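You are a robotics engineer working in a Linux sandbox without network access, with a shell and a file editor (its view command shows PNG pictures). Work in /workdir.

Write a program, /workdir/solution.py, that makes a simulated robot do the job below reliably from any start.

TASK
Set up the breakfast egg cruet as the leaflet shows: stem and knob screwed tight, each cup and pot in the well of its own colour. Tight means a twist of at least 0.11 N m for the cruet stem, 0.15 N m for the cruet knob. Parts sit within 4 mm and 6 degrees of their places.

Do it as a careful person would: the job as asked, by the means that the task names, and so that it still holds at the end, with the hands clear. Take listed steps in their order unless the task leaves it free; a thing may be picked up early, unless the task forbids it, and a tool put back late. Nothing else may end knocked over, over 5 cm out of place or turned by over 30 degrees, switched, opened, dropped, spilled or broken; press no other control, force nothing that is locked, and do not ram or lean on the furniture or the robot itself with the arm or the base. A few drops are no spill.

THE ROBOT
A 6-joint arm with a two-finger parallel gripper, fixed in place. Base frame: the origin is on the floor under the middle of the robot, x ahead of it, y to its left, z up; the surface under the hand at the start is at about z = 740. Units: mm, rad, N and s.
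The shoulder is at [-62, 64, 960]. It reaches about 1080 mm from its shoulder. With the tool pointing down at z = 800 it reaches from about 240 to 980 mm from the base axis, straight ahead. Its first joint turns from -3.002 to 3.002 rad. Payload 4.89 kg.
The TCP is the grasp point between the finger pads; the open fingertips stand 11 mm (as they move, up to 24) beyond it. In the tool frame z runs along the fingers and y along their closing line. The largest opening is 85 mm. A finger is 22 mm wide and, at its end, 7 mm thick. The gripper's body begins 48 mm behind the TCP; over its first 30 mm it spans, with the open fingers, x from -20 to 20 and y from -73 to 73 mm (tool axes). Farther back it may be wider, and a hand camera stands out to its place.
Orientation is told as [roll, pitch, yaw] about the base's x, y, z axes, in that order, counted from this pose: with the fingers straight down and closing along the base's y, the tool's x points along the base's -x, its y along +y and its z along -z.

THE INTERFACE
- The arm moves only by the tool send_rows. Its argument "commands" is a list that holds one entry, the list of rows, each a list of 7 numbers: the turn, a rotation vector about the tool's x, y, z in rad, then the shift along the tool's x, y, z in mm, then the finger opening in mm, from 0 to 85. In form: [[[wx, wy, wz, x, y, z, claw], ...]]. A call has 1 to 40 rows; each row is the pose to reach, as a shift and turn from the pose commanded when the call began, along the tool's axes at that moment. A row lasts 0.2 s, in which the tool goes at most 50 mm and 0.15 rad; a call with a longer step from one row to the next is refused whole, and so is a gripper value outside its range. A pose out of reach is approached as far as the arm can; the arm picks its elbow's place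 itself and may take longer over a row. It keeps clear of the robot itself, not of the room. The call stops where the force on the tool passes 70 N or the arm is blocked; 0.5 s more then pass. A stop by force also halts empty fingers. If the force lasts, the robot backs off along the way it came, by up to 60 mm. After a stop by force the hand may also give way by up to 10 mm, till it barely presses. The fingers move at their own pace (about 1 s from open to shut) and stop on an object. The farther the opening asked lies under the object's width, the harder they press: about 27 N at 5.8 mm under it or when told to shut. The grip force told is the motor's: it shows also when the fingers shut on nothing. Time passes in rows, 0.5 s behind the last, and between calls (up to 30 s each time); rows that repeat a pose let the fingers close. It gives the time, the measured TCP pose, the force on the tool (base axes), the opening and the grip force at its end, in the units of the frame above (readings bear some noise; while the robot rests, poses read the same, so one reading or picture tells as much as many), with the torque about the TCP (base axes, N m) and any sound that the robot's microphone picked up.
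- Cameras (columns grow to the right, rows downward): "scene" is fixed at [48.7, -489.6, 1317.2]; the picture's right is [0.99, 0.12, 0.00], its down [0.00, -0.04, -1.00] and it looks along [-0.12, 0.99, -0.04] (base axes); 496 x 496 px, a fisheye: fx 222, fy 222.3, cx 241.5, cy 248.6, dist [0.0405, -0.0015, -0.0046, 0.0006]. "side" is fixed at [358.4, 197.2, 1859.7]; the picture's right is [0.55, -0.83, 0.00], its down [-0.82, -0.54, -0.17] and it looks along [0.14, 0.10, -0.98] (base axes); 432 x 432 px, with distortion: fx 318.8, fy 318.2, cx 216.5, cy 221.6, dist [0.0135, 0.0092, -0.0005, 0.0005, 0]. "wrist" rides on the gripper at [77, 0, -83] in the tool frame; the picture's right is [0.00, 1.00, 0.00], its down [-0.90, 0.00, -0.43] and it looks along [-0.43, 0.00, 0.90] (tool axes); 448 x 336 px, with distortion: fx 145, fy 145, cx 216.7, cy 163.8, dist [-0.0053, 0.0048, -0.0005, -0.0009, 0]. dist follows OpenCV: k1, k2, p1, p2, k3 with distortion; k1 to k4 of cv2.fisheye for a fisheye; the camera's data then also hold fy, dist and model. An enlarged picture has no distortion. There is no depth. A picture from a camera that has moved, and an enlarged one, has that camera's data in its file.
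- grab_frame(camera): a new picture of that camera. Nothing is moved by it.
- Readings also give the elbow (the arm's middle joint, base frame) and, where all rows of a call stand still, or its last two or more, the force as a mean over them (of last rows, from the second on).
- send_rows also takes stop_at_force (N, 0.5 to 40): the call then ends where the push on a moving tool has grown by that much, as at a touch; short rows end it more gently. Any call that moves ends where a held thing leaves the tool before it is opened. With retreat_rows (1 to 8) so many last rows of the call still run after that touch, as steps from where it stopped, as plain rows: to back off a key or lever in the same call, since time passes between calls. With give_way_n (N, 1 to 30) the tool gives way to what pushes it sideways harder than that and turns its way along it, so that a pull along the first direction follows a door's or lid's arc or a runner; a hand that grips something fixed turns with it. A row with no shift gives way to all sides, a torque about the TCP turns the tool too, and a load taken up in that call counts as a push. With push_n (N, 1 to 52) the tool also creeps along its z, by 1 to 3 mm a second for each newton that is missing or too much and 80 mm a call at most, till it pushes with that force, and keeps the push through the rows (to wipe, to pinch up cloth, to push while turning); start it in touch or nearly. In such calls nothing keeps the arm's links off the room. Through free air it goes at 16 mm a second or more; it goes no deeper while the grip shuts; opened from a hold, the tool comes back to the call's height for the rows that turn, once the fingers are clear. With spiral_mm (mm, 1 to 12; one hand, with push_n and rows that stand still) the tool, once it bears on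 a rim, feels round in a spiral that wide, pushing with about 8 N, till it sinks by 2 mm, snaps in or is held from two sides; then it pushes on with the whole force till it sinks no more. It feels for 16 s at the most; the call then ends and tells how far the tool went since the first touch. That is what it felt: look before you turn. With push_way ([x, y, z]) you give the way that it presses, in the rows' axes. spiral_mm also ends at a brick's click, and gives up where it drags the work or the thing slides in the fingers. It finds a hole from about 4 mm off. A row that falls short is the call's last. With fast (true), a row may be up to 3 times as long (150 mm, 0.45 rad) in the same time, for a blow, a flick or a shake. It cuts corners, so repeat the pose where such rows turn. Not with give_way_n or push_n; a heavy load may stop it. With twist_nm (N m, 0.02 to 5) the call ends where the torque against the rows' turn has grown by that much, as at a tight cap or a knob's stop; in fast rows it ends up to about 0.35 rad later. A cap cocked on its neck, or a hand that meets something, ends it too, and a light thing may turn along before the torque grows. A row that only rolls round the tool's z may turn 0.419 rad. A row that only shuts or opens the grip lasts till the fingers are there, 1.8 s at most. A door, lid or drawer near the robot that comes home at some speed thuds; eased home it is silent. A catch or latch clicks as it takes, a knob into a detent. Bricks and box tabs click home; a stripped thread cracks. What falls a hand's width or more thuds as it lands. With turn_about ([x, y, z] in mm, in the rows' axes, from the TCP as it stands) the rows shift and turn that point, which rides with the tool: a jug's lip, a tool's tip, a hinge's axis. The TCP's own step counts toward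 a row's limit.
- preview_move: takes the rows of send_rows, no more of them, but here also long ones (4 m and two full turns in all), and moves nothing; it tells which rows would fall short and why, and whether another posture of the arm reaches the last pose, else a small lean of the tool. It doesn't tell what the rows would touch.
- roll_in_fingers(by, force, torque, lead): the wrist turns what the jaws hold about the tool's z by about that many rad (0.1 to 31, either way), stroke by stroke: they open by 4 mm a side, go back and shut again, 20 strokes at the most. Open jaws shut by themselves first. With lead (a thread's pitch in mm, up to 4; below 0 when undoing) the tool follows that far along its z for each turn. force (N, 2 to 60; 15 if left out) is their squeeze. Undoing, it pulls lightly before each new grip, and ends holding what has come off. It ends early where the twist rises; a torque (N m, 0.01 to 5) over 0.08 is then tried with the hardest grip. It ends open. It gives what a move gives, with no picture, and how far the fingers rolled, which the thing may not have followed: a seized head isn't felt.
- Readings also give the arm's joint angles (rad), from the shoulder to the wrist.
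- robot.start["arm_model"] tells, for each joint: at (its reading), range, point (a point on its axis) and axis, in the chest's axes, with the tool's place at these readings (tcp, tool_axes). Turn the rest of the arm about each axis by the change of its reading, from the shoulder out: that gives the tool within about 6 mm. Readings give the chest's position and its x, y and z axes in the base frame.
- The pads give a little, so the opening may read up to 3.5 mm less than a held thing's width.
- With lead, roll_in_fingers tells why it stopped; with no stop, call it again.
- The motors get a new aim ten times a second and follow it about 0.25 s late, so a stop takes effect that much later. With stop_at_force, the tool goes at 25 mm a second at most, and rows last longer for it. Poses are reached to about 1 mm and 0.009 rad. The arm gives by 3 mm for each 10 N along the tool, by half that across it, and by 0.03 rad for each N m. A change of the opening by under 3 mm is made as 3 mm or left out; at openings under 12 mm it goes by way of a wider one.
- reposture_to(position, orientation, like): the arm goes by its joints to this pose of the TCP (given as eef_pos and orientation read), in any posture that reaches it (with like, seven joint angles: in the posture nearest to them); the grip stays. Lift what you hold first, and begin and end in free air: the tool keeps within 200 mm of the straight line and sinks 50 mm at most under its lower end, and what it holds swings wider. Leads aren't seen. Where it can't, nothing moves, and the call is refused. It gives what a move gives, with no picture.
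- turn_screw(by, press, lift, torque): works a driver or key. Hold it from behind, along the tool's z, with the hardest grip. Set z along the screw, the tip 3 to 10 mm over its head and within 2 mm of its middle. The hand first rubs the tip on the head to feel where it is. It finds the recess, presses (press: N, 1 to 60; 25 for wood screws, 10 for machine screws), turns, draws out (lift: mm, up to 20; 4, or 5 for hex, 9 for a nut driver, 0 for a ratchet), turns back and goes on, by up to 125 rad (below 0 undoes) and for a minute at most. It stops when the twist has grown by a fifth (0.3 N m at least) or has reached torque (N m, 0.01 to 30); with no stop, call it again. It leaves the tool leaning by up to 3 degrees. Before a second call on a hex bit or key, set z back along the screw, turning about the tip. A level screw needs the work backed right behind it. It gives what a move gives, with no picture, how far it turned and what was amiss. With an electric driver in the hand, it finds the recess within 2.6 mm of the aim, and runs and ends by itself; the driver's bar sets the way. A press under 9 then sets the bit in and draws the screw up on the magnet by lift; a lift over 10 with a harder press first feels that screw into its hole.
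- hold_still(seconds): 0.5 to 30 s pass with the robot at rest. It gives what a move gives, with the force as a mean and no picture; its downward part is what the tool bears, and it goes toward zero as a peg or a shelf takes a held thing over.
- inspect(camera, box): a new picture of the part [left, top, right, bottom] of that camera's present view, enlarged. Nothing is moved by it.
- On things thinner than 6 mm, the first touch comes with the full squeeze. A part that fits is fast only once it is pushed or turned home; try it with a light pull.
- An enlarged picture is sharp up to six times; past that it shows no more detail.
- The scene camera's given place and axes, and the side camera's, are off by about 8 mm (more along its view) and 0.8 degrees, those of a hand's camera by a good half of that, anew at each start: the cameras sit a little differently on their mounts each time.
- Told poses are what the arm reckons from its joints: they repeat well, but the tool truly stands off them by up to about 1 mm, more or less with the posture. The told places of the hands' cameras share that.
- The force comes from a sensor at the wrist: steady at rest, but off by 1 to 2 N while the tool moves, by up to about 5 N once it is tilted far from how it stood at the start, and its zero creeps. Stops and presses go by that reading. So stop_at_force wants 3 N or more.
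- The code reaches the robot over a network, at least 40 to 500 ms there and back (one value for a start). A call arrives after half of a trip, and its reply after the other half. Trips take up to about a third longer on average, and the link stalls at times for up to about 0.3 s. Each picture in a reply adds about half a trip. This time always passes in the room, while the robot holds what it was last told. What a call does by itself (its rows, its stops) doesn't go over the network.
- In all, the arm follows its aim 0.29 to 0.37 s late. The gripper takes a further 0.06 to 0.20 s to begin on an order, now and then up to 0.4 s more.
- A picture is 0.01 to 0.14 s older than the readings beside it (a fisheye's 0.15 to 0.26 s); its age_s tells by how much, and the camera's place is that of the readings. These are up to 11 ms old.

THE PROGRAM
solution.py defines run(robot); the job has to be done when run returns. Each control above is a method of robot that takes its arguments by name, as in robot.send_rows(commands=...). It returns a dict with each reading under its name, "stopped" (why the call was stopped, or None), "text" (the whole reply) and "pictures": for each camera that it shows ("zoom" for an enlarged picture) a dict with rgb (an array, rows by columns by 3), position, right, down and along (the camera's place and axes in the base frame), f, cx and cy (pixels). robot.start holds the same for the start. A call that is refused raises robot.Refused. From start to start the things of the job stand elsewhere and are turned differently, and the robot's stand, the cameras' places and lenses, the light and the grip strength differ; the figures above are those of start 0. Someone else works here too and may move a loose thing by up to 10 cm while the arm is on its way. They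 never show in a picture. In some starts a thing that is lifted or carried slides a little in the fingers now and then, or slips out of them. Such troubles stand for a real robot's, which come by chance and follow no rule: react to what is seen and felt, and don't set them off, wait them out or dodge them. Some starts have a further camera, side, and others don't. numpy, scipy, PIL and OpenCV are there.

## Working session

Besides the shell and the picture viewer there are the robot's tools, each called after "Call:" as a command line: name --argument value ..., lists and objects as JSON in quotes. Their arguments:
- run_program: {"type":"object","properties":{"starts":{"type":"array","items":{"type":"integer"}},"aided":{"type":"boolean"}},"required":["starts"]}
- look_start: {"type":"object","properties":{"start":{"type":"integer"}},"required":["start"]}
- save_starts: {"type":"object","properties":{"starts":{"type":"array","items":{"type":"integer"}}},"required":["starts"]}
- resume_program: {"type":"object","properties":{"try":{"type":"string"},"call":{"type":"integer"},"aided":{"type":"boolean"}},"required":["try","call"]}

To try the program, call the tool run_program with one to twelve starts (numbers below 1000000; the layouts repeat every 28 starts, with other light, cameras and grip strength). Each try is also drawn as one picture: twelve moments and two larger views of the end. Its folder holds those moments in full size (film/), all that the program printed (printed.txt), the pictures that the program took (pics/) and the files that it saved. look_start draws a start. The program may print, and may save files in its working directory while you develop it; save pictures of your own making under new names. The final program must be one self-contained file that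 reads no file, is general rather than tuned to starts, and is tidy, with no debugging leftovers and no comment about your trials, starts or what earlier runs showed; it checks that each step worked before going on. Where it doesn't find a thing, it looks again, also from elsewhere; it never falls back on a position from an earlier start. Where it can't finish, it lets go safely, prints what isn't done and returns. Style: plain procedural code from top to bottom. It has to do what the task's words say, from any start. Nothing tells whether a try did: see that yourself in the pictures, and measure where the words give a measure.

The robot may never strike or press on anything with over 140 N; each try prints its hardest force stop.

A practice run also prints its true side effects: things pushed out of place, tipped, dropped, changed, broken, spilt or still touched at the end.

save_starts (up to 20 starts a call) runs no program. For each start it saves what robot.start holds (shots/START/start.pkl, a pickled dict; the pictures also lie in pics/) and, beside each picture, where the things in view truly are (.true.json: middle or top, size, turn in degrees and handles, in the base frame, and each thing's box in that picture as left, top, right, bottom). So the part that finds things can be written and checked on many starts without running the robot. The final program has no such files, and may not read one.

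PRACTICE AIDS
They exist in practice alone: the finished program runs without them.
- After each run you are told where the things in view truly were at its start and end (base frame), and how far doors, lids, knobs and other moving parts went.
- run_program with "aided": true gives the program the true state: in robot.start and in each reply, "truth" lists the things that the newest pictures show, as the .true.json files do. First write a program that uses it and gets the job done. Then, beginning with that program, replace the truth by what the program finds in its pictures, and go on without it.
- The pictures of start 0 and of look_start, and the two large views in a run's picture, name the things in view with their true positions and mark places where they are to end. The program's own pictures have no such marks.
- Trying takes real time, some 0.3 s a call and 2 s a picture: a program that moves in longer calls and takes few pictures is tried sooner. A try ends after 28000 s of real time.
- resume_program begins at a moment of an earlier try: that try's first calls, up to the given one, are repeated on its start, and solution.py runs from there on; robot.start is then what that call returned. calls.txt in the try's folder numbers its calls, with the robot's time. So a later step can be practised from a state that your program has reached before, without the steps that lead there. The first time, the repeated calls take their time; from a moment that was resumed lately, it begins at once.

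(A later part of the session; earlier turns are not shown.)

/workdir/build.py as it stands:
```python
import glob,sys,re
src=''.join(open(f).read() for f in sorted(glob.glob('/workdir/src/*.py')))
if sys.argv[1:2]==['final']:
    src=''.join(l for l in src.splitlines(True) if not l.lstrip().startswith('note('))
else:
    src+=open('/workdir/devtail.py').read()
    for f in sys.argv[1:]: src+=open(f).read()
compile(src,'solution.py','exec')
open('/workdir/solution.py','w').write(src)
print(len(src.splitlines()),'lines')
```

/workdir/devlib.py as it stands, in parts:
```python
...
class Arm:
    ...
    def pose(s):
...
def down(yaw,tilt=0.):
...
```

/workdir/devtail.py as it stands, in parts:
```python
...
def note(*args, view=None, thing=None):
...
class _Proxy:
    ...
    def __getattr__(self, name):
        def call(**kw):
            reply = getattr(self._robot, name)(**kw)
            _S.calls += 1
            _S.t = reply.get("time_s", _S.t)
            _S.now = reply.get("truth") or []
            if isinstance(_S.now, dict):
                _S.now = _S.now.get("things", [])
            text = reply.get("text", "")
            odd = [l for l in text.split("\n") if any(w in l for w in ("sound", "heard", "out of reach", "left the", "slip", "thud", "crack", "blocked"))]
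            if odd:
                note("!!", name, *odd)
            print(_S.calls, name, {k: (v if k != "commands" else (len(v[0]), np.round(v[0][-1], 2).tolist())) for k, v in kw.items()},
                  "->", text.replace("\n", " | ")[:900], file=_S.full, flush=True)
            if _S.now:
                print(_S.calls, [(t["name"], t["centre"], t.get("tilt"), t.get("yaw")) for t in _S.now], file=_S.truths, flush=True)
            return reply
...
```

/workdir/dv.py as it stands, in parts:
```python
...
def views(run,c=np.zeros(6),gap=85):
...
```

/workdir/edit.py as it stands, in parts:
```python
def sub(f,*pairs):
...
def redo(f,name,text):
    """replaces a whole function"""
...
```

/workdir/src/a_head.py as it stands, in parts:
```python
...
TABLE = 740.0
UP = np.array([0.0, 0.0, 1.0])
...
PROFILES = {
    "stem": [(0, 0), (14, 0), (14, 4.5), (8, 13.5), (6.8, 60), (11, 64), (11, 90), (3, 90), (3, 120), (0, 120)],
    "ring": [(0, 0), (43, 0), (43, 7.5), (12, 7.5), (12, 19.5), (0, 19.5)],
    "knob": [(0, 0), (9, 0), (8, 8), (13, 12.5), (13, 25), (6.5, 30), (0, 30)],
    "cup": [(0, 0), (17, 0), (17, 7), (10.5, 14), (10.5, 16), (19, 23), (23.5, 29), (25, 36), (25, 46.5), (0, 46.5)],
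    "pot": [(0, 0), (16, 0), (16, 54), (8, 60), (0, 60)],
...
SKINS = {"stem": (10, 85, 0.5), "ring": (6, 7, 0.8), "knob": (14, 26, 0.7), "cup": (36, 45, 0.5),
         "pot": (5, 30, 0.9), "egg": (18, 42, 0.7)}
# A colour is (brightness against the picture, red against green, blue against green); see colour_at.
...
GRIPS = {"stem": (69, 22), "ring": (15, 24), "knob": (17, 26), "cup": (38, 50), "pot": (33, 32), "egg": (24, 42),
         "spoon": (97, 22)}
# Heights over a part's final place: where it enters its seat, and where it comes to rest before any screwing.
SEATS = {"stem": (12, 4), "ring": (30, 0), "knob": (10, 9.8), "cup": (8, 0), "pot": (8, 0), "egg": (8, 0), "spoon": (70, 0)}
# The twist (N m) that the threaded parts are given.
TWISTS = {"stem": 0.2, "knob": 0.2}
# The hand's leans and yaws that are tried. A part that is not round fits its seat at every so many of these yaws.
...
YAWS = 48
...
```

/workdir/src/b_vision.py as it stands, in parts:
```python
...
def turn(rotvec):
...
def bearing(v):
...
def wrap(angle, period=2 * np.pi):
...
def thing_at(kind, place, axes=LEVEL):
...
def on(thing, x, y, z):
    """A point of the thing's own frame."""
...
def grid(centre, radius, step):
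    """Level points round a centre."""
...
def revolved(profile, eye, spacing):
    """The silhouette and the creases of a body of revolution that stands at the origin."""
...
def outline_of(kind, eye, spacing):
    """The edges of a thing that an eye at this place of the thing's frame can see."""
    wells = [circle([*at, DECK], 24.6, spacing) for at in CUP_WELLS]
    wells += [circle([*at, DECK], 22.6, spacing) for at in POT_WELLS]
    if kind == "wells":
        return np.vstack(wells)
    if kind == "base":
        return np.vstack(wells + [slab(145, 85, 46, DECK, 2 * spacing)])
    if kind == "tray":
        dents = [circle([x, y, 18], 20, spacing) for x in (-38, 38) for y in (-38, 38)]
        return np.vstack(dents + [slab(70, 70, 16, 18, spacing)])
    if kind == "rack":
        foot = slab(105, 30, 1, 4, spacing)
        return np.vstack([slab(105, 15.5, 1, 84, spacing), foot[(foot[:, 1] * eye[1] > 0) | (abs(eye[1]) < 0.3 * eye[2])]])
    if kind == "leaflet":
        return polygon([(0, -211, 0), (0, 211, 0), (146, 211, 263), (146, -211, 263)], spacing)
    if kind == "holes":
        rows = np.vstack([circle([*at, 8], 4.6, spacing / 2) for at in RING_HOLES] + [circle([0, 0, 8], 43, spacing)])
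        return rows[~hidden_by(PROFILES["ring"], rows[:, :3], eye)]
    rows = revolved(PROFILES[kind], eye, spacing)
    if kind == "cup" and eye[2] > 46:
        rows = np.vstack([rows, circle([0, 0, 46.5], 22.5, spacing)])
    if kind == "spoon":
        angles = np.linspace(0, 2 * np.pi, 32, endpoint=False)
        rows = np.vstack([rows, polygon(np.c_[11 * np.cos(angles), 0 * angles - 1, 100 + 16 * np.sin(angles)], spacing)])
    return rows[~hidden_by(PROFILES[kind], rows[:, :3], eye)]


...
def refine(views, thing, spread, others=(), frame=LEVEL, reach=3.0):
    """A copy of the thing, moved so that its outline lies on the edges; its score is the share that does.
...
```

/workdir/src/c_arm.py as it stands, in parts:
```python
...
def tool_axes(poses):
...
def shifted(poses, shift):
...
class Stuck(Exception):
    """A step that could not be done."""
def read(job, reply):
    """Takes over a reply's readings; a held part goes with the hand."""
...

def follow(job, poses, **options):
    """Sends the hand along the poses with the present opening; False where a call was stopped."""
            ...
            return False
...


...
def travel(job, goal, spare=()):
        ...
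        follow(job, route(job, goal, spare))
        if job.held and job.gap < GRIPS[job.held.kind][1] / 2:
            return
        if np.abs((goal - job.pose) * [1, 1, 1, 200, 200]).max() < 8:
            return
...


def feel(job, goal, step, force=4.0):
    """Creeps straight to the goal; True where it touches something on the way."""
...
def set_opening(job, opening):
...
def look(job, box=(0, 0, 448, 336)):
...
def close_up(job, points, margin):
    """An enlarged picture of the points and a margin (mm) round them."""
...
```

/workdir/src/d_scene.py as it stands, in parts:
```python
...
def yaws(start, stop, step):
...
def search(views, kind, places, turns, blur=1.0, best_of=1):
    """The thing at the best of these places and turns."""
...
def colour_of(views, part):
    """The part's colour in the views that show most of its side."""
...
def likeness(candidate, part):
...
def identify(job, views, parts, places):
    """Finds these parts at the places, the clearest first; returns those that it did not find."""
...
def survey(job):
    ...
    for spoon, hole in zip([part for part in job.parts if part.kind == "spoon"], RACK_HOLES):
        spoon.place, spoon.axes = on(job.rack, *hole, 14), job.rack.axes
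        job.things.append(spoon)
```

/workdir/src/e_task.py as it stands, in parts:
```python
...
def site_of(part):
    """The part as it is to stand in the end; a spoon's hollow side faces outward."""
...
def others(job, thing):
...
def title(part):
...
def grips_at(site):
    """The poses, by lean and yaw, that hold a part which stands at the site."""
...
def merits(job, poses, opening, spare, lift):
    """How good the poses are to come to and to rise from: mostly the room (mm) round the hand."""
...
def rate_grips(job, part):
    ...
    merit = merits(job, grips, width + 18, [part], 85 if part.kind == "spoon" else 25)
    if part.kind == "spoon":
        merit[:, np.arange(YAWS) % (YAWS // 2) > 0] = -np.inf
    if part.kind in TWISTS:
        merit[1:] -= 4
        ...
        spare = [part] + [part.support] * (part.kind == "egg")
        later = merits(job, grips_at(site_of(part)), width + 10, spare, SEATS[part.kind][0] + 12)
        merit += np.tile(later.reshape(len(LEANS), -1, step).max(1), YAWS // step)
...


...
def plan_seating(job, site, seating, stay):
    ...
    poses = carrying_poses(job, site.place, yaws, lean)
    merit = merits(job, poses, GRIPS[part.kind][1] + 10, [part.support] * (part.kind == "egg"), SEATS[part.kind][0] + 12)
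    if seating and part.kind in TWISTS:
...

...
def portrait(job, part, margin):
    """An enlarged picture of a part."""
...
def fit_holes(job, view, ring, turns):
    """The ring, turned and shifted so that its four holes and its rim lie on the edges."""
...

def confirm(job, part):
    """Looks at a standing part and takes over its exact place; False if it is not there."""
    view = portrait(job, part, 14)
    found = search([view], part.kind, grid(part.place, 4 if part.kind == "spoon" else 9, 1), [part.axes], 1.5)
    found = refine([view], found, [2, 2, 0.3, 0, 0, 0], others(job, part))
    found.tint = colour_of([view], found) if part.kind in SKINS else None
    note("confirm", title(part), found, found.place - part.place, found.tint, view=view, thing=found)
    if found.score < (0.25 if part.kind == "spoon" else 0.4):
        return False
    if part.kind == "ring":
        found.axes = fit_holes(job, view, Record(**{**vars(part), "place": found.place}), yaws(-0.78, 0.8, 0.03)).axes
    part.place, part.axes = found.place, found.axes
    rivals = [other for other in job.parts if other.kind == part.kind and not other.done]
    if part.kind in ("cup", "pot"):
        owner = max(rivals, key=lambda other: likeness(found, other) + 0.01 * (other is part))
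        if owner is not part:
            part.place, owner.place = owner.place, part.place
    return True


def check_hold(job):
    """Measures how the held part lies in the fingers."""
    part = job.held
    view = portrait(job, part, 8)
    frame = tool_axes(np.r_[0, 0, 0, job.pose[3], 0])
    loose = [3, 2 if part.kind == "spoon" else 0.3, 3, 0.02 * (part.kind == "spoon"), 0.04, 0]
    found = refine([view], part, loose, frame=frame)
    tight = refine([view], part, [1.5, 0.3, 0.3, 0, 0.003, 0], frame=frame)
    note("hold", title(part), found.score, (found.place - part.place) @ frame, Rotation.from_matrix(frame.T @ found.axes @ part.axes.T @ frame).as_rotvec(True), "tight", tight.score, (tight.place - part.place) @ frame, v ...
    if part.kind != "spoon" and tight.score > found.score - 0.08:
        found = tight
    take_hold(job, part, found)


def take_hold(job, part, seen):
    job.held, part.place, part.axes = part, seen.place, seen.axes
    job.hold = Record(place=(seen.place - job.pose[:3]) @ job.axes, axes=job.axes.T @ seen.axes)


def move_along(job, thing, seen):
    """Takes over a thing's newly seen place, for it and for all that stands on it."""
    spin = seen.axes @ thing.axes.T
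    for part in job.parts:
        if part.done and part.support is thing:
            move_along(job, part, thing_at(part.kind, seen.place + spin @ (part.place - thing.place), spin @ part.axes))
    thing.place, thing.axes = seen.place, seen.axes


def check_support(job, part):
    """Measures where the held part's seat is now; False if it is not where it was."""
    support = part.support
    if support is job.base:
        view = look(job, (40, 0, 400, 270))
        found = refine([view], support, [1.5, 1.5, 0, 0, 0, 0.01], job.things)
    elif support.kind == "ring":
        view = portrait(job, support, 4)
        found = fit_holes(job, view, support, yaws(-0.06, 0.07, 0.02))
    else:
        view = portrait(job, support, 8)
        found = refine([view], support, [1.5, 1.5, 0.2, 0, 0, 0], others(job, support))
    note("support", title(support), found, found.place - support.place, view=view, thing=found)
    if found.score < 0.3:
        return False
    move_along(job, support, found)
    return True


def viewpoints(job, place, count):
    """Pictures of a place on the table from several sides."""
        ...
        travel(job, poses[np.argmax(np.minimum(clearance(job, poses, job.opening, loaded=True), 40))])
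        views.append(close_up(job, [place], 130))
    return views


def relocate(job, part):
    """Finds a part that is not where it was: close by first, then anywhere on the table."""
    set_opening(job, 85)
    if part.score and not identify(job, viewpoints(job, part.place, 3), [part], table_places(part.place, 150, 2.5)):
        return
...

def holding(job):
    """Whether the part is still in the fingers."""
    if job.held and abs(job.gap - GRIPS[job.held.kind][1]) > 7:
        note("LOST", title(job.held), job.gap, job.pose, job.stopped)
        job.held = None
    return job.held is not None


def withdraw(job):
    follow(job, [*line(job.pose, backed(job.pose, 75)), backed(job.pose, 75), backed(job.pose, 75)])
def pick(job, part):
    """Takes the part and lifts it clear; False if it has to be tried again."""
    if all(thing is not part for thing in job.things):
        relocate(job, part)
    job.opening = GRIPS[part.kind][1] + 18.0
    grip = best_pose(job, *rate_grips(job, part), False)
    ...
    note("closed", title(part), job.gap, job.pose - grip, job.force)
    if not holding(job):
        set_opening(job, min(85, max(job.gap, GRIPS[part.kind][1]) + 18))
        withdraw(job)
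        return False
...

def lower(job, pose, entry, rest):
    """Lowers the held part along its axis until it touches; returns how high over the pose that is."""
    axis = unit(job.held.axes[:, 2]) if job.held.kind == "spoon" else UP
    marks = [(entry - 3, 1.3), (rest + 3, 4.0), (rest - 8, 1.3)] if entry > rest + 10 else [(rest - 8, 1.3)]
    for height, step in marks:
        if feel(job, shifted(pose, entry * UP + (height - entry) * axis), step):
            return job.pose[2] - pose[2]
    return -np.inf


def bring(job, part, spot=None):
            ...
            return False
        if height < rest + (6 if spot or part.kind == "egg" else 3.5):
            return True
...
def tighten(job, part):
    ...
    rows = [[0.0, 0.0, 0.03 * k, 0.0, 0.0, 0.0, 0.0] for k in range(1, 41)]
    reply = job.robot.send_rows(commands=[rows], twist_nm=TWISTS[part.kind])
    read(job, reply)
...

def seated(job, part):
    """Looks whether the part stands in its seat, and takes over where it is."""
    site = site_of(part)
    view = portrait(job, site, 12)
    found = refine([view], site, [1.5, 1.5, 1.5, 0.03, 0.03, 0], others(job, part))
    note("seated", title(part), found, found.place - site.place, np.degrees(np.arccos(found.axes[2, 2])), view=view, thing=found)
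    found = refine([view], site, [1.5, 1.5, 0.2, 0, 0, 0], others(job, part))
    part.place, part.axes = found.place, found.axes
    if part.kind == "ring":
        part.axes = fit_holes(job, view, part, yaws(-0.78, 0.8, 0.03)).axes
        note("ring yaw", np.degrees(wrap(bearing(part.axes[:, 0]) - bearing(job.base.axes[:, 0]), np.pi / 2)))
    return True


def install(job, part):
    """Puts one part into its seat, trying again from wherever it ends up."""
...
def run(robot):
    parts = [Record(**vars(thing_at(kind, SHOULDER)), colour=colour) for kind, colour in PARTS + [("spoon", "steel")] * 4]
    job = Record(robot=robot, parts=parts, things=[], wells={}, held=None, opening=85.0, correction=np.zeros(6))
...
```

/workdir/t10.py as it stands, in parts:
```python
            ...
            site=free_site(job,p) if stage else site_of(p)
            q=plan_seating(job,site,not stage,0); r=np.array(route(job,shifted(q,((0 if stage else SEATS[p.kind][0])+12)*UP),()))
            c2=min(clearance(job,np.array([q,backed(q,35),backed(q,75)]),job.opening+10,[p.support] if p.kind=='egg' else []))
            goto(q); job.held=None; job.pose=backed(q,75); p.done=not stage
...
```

View /workdir/v/a.png

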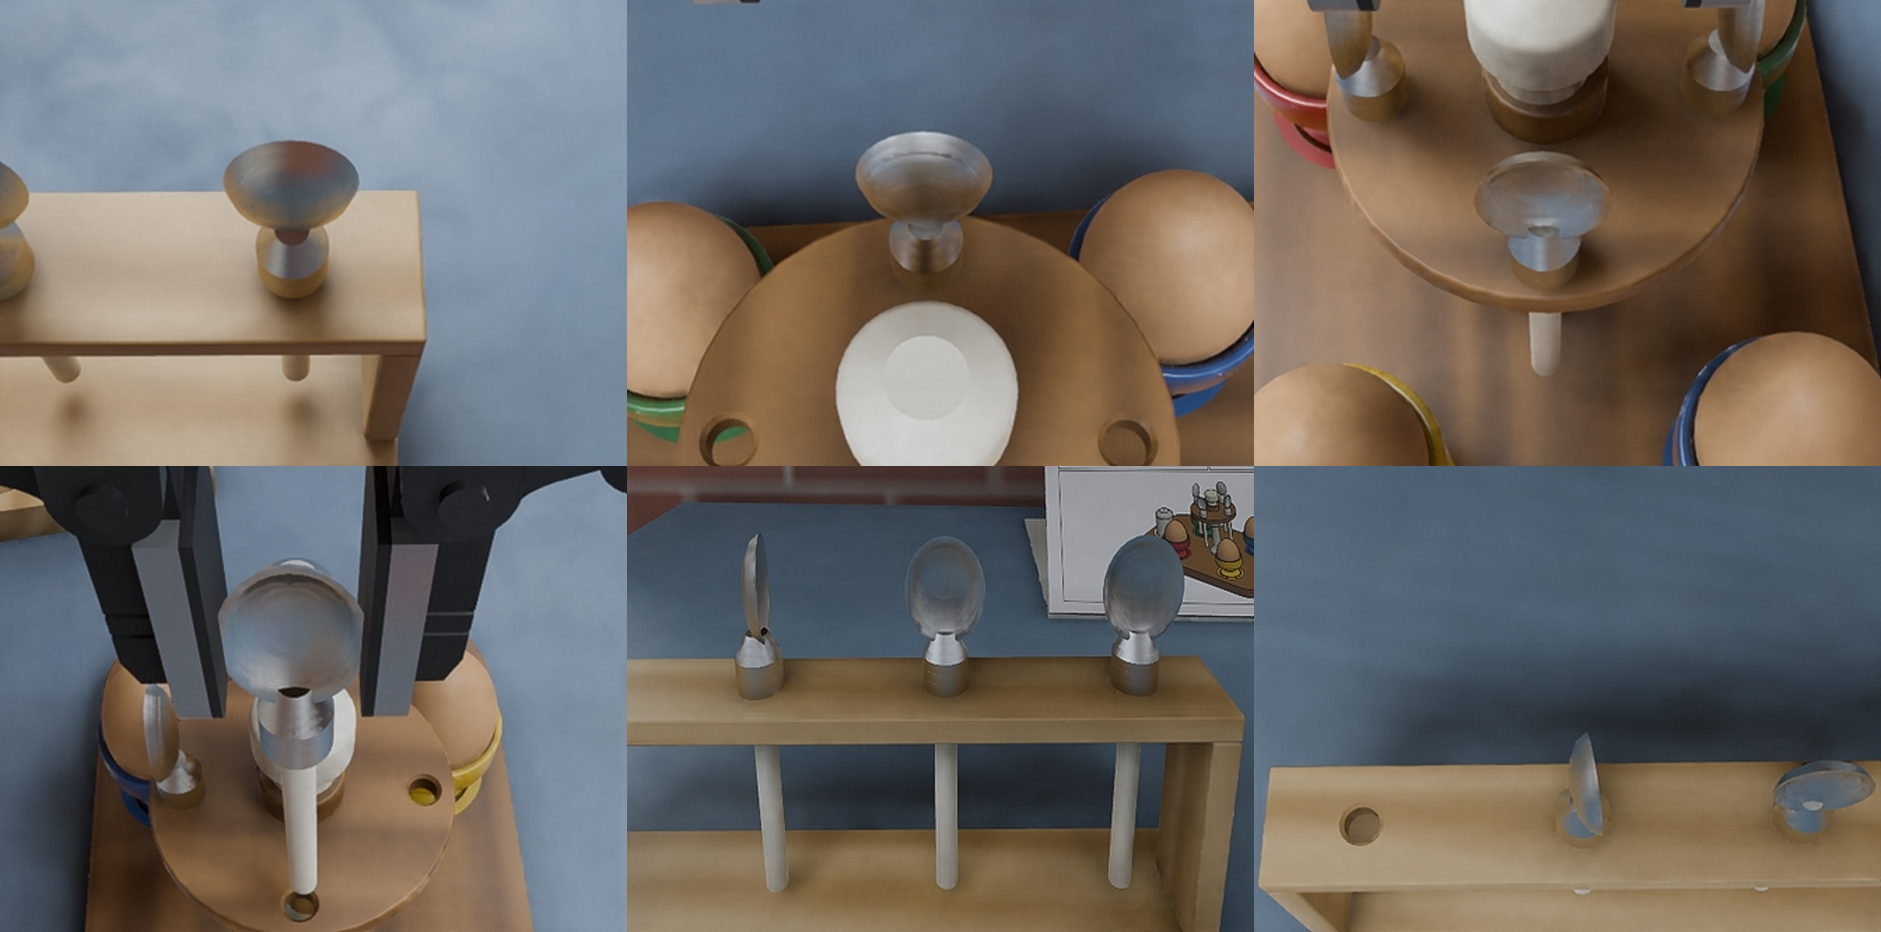

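```bash
cd /workdir; cp -r src src_014; python3 - <<'E'
from edit import *
sub('a',('"spoon": (97, 22)}','"spoon": (99, 5)}'),
 ('''# Heights over a part's final place: where it enters its seat, and where it comes to rest before any screwing.''',
  '''# Heights over a part's final place: where it enters its seat, and where it is let go or screwing begins.
# A spoon slides the last bit by itself, since the knob leaves the fingers no room to open farther down.'''),
 ('"knob": (10, 9.8)','"knob": (10, 6.6)'),('"spoon": (70, 0)}','"spoon": (70, 8)}'),
 ('''# The twist (N m) that the threaded parts are given.
TWISTS = {"stem": 0.2, "knob": 0.2}''','''# The threaded parts, and the twist (N m) that they are given: well over what the task asks for.
THREADED = ("stem", "knob")
TWIST = 0.26'''))
import re
s=open('src/e_task.py').read().replace('twist_nm=TWISTS[part.kind]','twist_nm=TWIST').replace('TWISTS','THREADED'); open('src/e_task.py','w').write(s)
sub('b',('''    rows = revolved(PROFILES[kind], eye, spacing)
''','''    if kind == "head":
        rows = outline_of("spoon", eye, spacing)
        return rows[rows[:, 2] > 69]
    rows = revolved(PROFILES[kind], eye, spacing)
'''),('0 * angles - 1,','0 * angles,'))
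sub('c',('''        if job.held and job.gap < GRIPS[job.held.kind][1] / 2:
            return
''','''        if job.held and not holding(job):
            return
'''),
('''def follow(job''','''def holding(job):
    """Whether a part is in the fingers; where it has just left them, its place stays where that was."""
    if job.held and (job.gap < 2.5 or "left" in (job.stopped or "")):
        note("LOST", title(job.held), job.gap, job.pose, job.stopped)
        job.held.lost, job.held = True, None
    return job.held is not None


def follow(job'''))
redo('e','holding','')
sub('e',('''    merit[:, np.arange(YAWS) % (YAWS // 2) > 0] = -np.inf''','''    merit[:, np.arange(YAWS) % (YAWS // 2) != YAWS // 4] = -np.inf'''),
('''        later = merits(job, grips_at(site_of(part)), width + 10, spare, SEATS[part.kind][0] + 12)''',
'''        entry, rest = SEATS[part.kind]
        later = merits(job, shifted(grips_at(site_of(part)), rest * UP), width + 10, spare, entry + 12)'''),
('''    merit = merits(job, poses, GRIPS[part.kind][1] + 10, [part.support] * (part.kind == "egg"), SEATS[part.kind][0] + 12)''',
'''    entry, rest = SEATS[part.kind] if seating else (0, 0)
    merit = merits(job, shifted(poses, rest * UP), GRIPS[part.kind][1] + 10, [part.support] * (part.kind == "egg"), entry + 12)'''),
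('''    if not holding(job):
        set_opening(job, min(85, max(job.gap, GRIPS[part.kind][1]) + 18))
''','''    if abs(job.gap - GRIPS[part.kind][1]) > 3:
        job.held = None
        set_opening(job, min(85, max(job.gap, GRIPS[part.kind][1]) + 18))
'''),
('''        if height < rest + (6 if spot or part.kind == "egg" else 3.5):''','''        if height < rest + (6 if spot or part.kind == "egg" else min(4, (entry - rest) / 2)):'''),
('''            if part.kind == "spoon":
                raise Stuck("a spoon was not found")
''','''            if part.kind == "spoon":
                raise Stuck("the rack was not found")
'''),
('''    if all(thing is not part for thing in job.things):
        relocate(job, part)
''','''    if part.lost or all(thing is not part for thing in job.things):
        relocate(job, part)
        part.lost = False
'''),
('colour=colour) for kind','colour=colour, lost=False) for kind'),
)
redo('e','confirm','''
def confirm(job, part):
    """Looks at a standing part and takes over its exact place; False if it is not there."""
    if part.kind == "spoon":
        return check_board(job, job.rack)
    view = portrait(job, part, 14)
    found = search([view], part.kind, grid(part.place, 9, 1), [part.axes], 1.5)
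    found = refine([view], found, [2, 2, 0.3, 0, 0, 0], others(job, part))
    found.tint = colour_of([view], found)
    note("confirm", title(part), found, found.place - part.place, found.tint, view=view, thing=found)
    if found.score < 0.4:
        return False
    if part.kind == "ring":
        found.axes = fit_holes(job, view, Record(**{**vars(part), "place": found.place}), yaws(-0.78, 0.8, 0.03)).axes
    part.place, part.axes = found.place, found.axes
    rivals = [other for other in job.parts if other.kind == part.kind and not other.done]
    if part.kind in ("cup", "pot"):
        owner = max(rivals, key=lambda other: likeness(found, other) + 0.01 * (other is part))
        if owner is not part:
            part.place, owner.place = owner.place, part.place
    return True
''')
redo('e','check_hold','''
def check_hold(job):
    """Measures how the held part lies in the fingers: as it was taken, a little off, or slid and turned."""
    part = job.held
    view = portrait(job, part, 16)
    frame = tool_axes(np.r_[0, 0, 0, job.pose[3], 0])
    side = 1.5 if part.kind == "spoon" else 0.3
    loose = [3, side, 3, side / 100, 0.04, 0]
    shifts = grid(np.zeros(3), 20, 1.5) @ frame[:, [0, 2, 1]].T
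    grasp = np.array([0, 0, GRIPS[part.kind][0]])
    turns = [turn(angle * frame[:, 1]) @ part.axes for angle in np.arange(-0.6, 0.61, 0.04)]
    slid = max((search([view], part.kind, on(part, *grasp) - axes @ grasp + shifts, [axes], 1.5) for axes in turns),
               key=lambda found: found.score)
    fits = [refine([view], part, [1.5, side, 0.5, side / 100, 0.003 + 0.02 * (part.kind == "spoon"), 0], frame=frame),
            refine([view], part, loose, frame=frame), refine([view], slid, loose, frame=frame)]
    found = fits[np.argmax([fit.score - 0.07 * k for k, fit in enumerate(fits)])]
    note("hold", title(part), job.gap, *[f"{'*' * (f is found)}{f.score:.2f} {np.round((f.place - part.place) @ frame, 1)} {np.round(Rotation.from_matrix(frame.T @ f.axes @ part.axes.T @ frame).as_rotvec(True)[:2], 1)}" for f in fits], view=view, thing=found)
    take_hold(job, part, found)
''')
redo('e','move_along','''
def move_along(job, thing, seen):
    """Takes over a thing's newly seen place, for it and for all that stands on it."""
    spin = seen.axes @ thing.axes.T
    for part in job.parts:
        if part is not job.held and part.stand is thing:
            move_along(job, part, thing_at(part.kind, seen.place + spin @ (part.place - thing.place), spin @ part.axes))
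    thing.place, thing.axes = seen.place, seen.axes


def check_board(job, board):
    """Measures where the base or the rack is now; False if it is not where it was."""
    view = look(job, (40, 0, 400, 270))
    found = refine([view], board, [1.5, 1.5, 0, 0, 0, 0.01], job.things)
    note("board", found, found.place - board.place, view=view, thing=found)
    if found.score > 0.45:
        move_along(job, board, found)
    return found.score > 0.45
''')
redo('e','check_support','''
def check_support(job, part):
    """Measures where the held part's seat is now; False if it is not where it was."""
    support = part.support
    if support.kind in ("base", "stem"):
        return check_board(job, job.base)
    if support.kind == "ring":
        view = portrait(job, support, 4)
        found = fit_holes(job, view, support, yaws(-0.06, 0.07, 0.02))
    else:
        view = portrait(job, support, 8)
        found = refine([view], support, [1.5, 1.5, 0.2, 0, 0, 0], others(job, support))
    note("support", title(support), found, found.place - support.place, view=view, thing=found)
    if found.score < 0.3:
        return False
    move_along(job, support, found)
    return True
''')
redo('e','lower','''
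def lower(job, pose, entry, rest):
    """Lowers the held part along its axis until it touches or is down; returns how high over the pose it then is."""
    axis = job.held.axes[:, 2] if job.held.kind == "spoon" else UP
    marks = [(entry - 3, 1.3), (rest + 3, 4.0)] * (entry > rest + 10) + [(rest - 10 * (job.held.kind != "spoon"), 1.3)]
    for height, step in marks:
        if feel(job, shifted(pose, entry * UP + (height - entry) * axis), step):
            break
    return job.pose[2] - pose[2]
''')
redo('e','seated','''
def seated(job, part):
    """Looks whether the part stands in its seat, and takes over where it is."""
    site = site_of(part)
    view = portrait(job, site, 12)
    found = refine([view], thing_at("head", site.place, site.axes) if part.kind == "spoon" else site, [1.5, 1.5, 1.5, 0.03, 0.03, 0], others(job, part))
    note("seated", title(part), found, found.place - site.place, np.degrees(np.arccos(found.axes[2, 2])), view=view, thing=found)
    if part.kind == "cup":
        site = refine([view], site, [1.5, 1.5, 0.2, 0, 0, 0], others(job, part))
    if part.kind == "ring":
        site.axes = fit_holes(job, view, Record(**{**vars(part), "place": site.place}), yaws(-0.78, 0.8, 0.03)).axes
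        note("ring yaw", np.degrees(wrap(bearing(site.axes[:, 0]) - bearing(job.base.axes[:, 0]), np.pi / 2)))
    part.place, part.axes, part.stand = site.place, site.axes, part.support
    return True
''')
sub('e',('colour=colour, lost=False)','colour=colour, lost=False, stand=None)'),
('''    job.held, part.place, part.axes = part, seen.place, seen.axes
''','''    job.held, part.place, part.axes, part.stand = part, seen.place, seen.axes, None
'''))
sub('d',('spoon.place, spoon.axes = on(job.rack, *hole, 14), job.rack.axes','spoon.place, spoon.axes, spoon.stand = on(job.rack, *hole, 14), job.rack.axes, job.rack'))
E
sed -i 's/TWISTS/THREADED/; s/(85 if p.kind==.spoon. else 25)/(85 if p.kind=="spoon" else 25)/; s/q=plan_seating(job,site,not stage,0);/q=plan_seating(job,site,not stage,0); q8=shifted(q,8*UP*(p.kind=="spoon"));/; s/np.array(\[q,backed(q,35),backed(q,75)\])/np.array([q8,backed(q8,35),backed(q8,75)])/' t10.py
(python3 t10.py $(seq 0 13) > /tmp/a.txt &  python3 t10.py $(seq 14 27) > /tmp/b.txt; wait); cat /tmp/a.txt /tmp/b.txt
```

```text
0 spoon 0° 24/2 | spoon 0° 24/2 | spoon 0° 24/2 | spoon 0° 24/2 28s
1 spoon 0° 24/2 | spoon 0° 24/2 | spoon 0° 24/2 | spoon 0° 24/2 29s
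2 ring 20° 11/13 | spoon 0° 24/2 | spoon 0° 24/2 | spoon 0° 24/2 | spoon 0° 24/2 25s
3 spoon 0° 24/2 | spoon 0° 24/2 | spoon 0° 24/2 | spoon 0° 24/2 28s
4 spoon 0° 24/2 | spoon 0° 24/2 | spoon 0° 24/2 | spoon 0° 24/2 27s
5 ring 32° 11/13 | spoon 0° 24/2 | spoon 0° 24/2 | spoon 0° 24/2 | spoon 0° 24/2 26s
6 egg 28° 22/9 | spoon 0° 24/2 | spoon 0° 24/2 | spoon 0° 24/2 | spoon 0° 24/2 25s
7 knob 4° 13/12 | spoon 0° 24/2 | spoon 0° 24/2 | spoon 0° 24/2 | spoon 0° 24/2 28s
8 ring 40° 11/13 | cup -24° 28/12 | egg 44° 22/11 | spoon 16° 24/3 | spoon -12° 24/2 | spoon 0° 24/2 | spoon 0° 24/2 22s
9 spoon 0° 24/2 | spoon 0° 24/2 | spoon 0° 24/2 | spoon 0° 24/2 27s
10 stem 8° 64/53 | ring 48° 8/13 | egg 28° 22/10 | spoon 0° 24/2 | spoon 0° 24/2 | spoon 0° 24/2 | spoon 0° 24/2 24s
11 knob 16° 13/12 | egg 40° 22/9 | spoon 0° 24/2 | spoon 0° 24/2 | spoon 0° 24/2 | spoon 0° 24/2 23s
12 spoon 0° 24/2 | spoon 0° 24/2 | spoon 0° 24/2 | spoon 0° 24/2 27s
13 spoon 0° 24/2 | spoon 0° 24/2 | spoon 0° 24/2 | spoon 0° 24/2 26s
14 knob 8° 13/12 | pot -32° 10/10 | spoon -24° 24/4 | spoon 16° 24/3 | spoon -12° 24/2 | spoon 0° 24/2 23s
15 spoon 0° 24/2 | spoon 0° 24/2 | spoon 0° 24/2 | spoon 0° 24/2 28s
16 spoon 0° 24/2 | spoon 0° 24/2 | spoon 0° 24/2 | spoon 0° 24/2 28s
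17 pot 28° 11/19 | spoon 16° 24/3 | spoon 8° 24/2 | spoon 0° 24/2 | spoon 0° 24/2 24s
18 ring 20° 11/13 | spoon -40° 15/4 | spoon 32° 19/4 | spoon -24° 24/4 | spoon -16° 24/3 21s
19 stem 4° 65/60 | spoon 0° 24/2 | spoon 0° 24/2 | spoon 0° 24/2 | spoon 0° 24/2 28s
20 knob 12° 13/12 | spoon 0° 24/2 | spoon 0° 24/2 | spoon 0° 24/2 | spoon 0° 24/2 26s
21 spoon 0° 24/2 | spoon 0° 24/2 | spoon 0° 24/2 | spoon 0° 24/2 26s
22 ring 24° 11/13 | knob 20° 13/13 | spoon 0° 24/2 | spoon 0° 24/2 | spoon 0° 24/2 | spoon 0° 24/2 26s
23 knob 8° 13/12 | spoon 0° 24/2 | spoon 0° 24/2 | spoon 0° 24/2 | spoon 0° 24/2 26s
24 ring 24° 11/13 | spoon 0° 24/2 | spoon 0° 24/2 | spoon 0° 24/2 | spoon 0° 24/2 25s
25 spoon 0° 24/2 | spoon 0° 24/2 | spoon 0° 24/2 | spoon 0° 24/2 28s
26 spoon 0° 24/2 | spoon 0° 24/2 | spoon 0° 24/2 | spoon 0° 24/2 27s
27 egg 20° 13/11 | spoon 0° 24/2 | spoon 0° 24/2 | spoon 0° 24/2 | spoon 0° 24/2 24s
```

```bash
cd /workdir; python3 - <<'E'
from edit import *
sub('a',('"pot": (5, 30, 0.9), "egg": (18, 42, 0.7)}','"pot": (5, 30, 0.9), "egg": (18, 42, 0.7), "spoon": (5, 65, 0.5)}'))
sub('e',('''        views.append(close_up(job, [place], 130))
''','''        views.append(close_up(job, [place], 130))
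        note("viewpoint", place, view=views[-1], thing=job.base)
'''),('[("spoon", "steel")]','[("spoon", "white")]'),
('''    if part.score and not identify(job, viewpoints(job, part.place, 3)''','''    part.place = np.r_[part.place[:2], TABLE]
    if (part.score or part.lost) and not identify(job, viewpoints(job, part.place, 3)'''))
s=open('devtail.py').read()
s=s.replace('''            odd = [l for l in text.split("\\n") if any(w in l for w in ("sound", "heard", "out of reach", "left the", "slip", "thud", "crack", "blocked"))]''',
'''            odd = [l for l in text.split("\\n") if any(w in l for w in ("sound", "heard", "out of reach", "slip", "thud", "crack", "blocked")) or "stopped" in l and not any(w in l for w in ("torque", "push", "touch"))]''')
open('devtail.py','w').write(s)
E
grep -h "stopped" runs/014_start*/full.txt | sed 's/.*| stopped/stopped/; s/[0-9.]\+/N/g' | sort | uniq -c; python3 build.py
```

```text
     39 stopped in row N: the force on the tool changed by as much as was asked; the commanded pose now lies on the row's line, as far along as the tool got
      8 stopped in row N: the torque grew by the amount asked; the commanded pose is now the measured one
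      4 stopped: the twist at the wrist rose to the torque asked for
1365 lines
```

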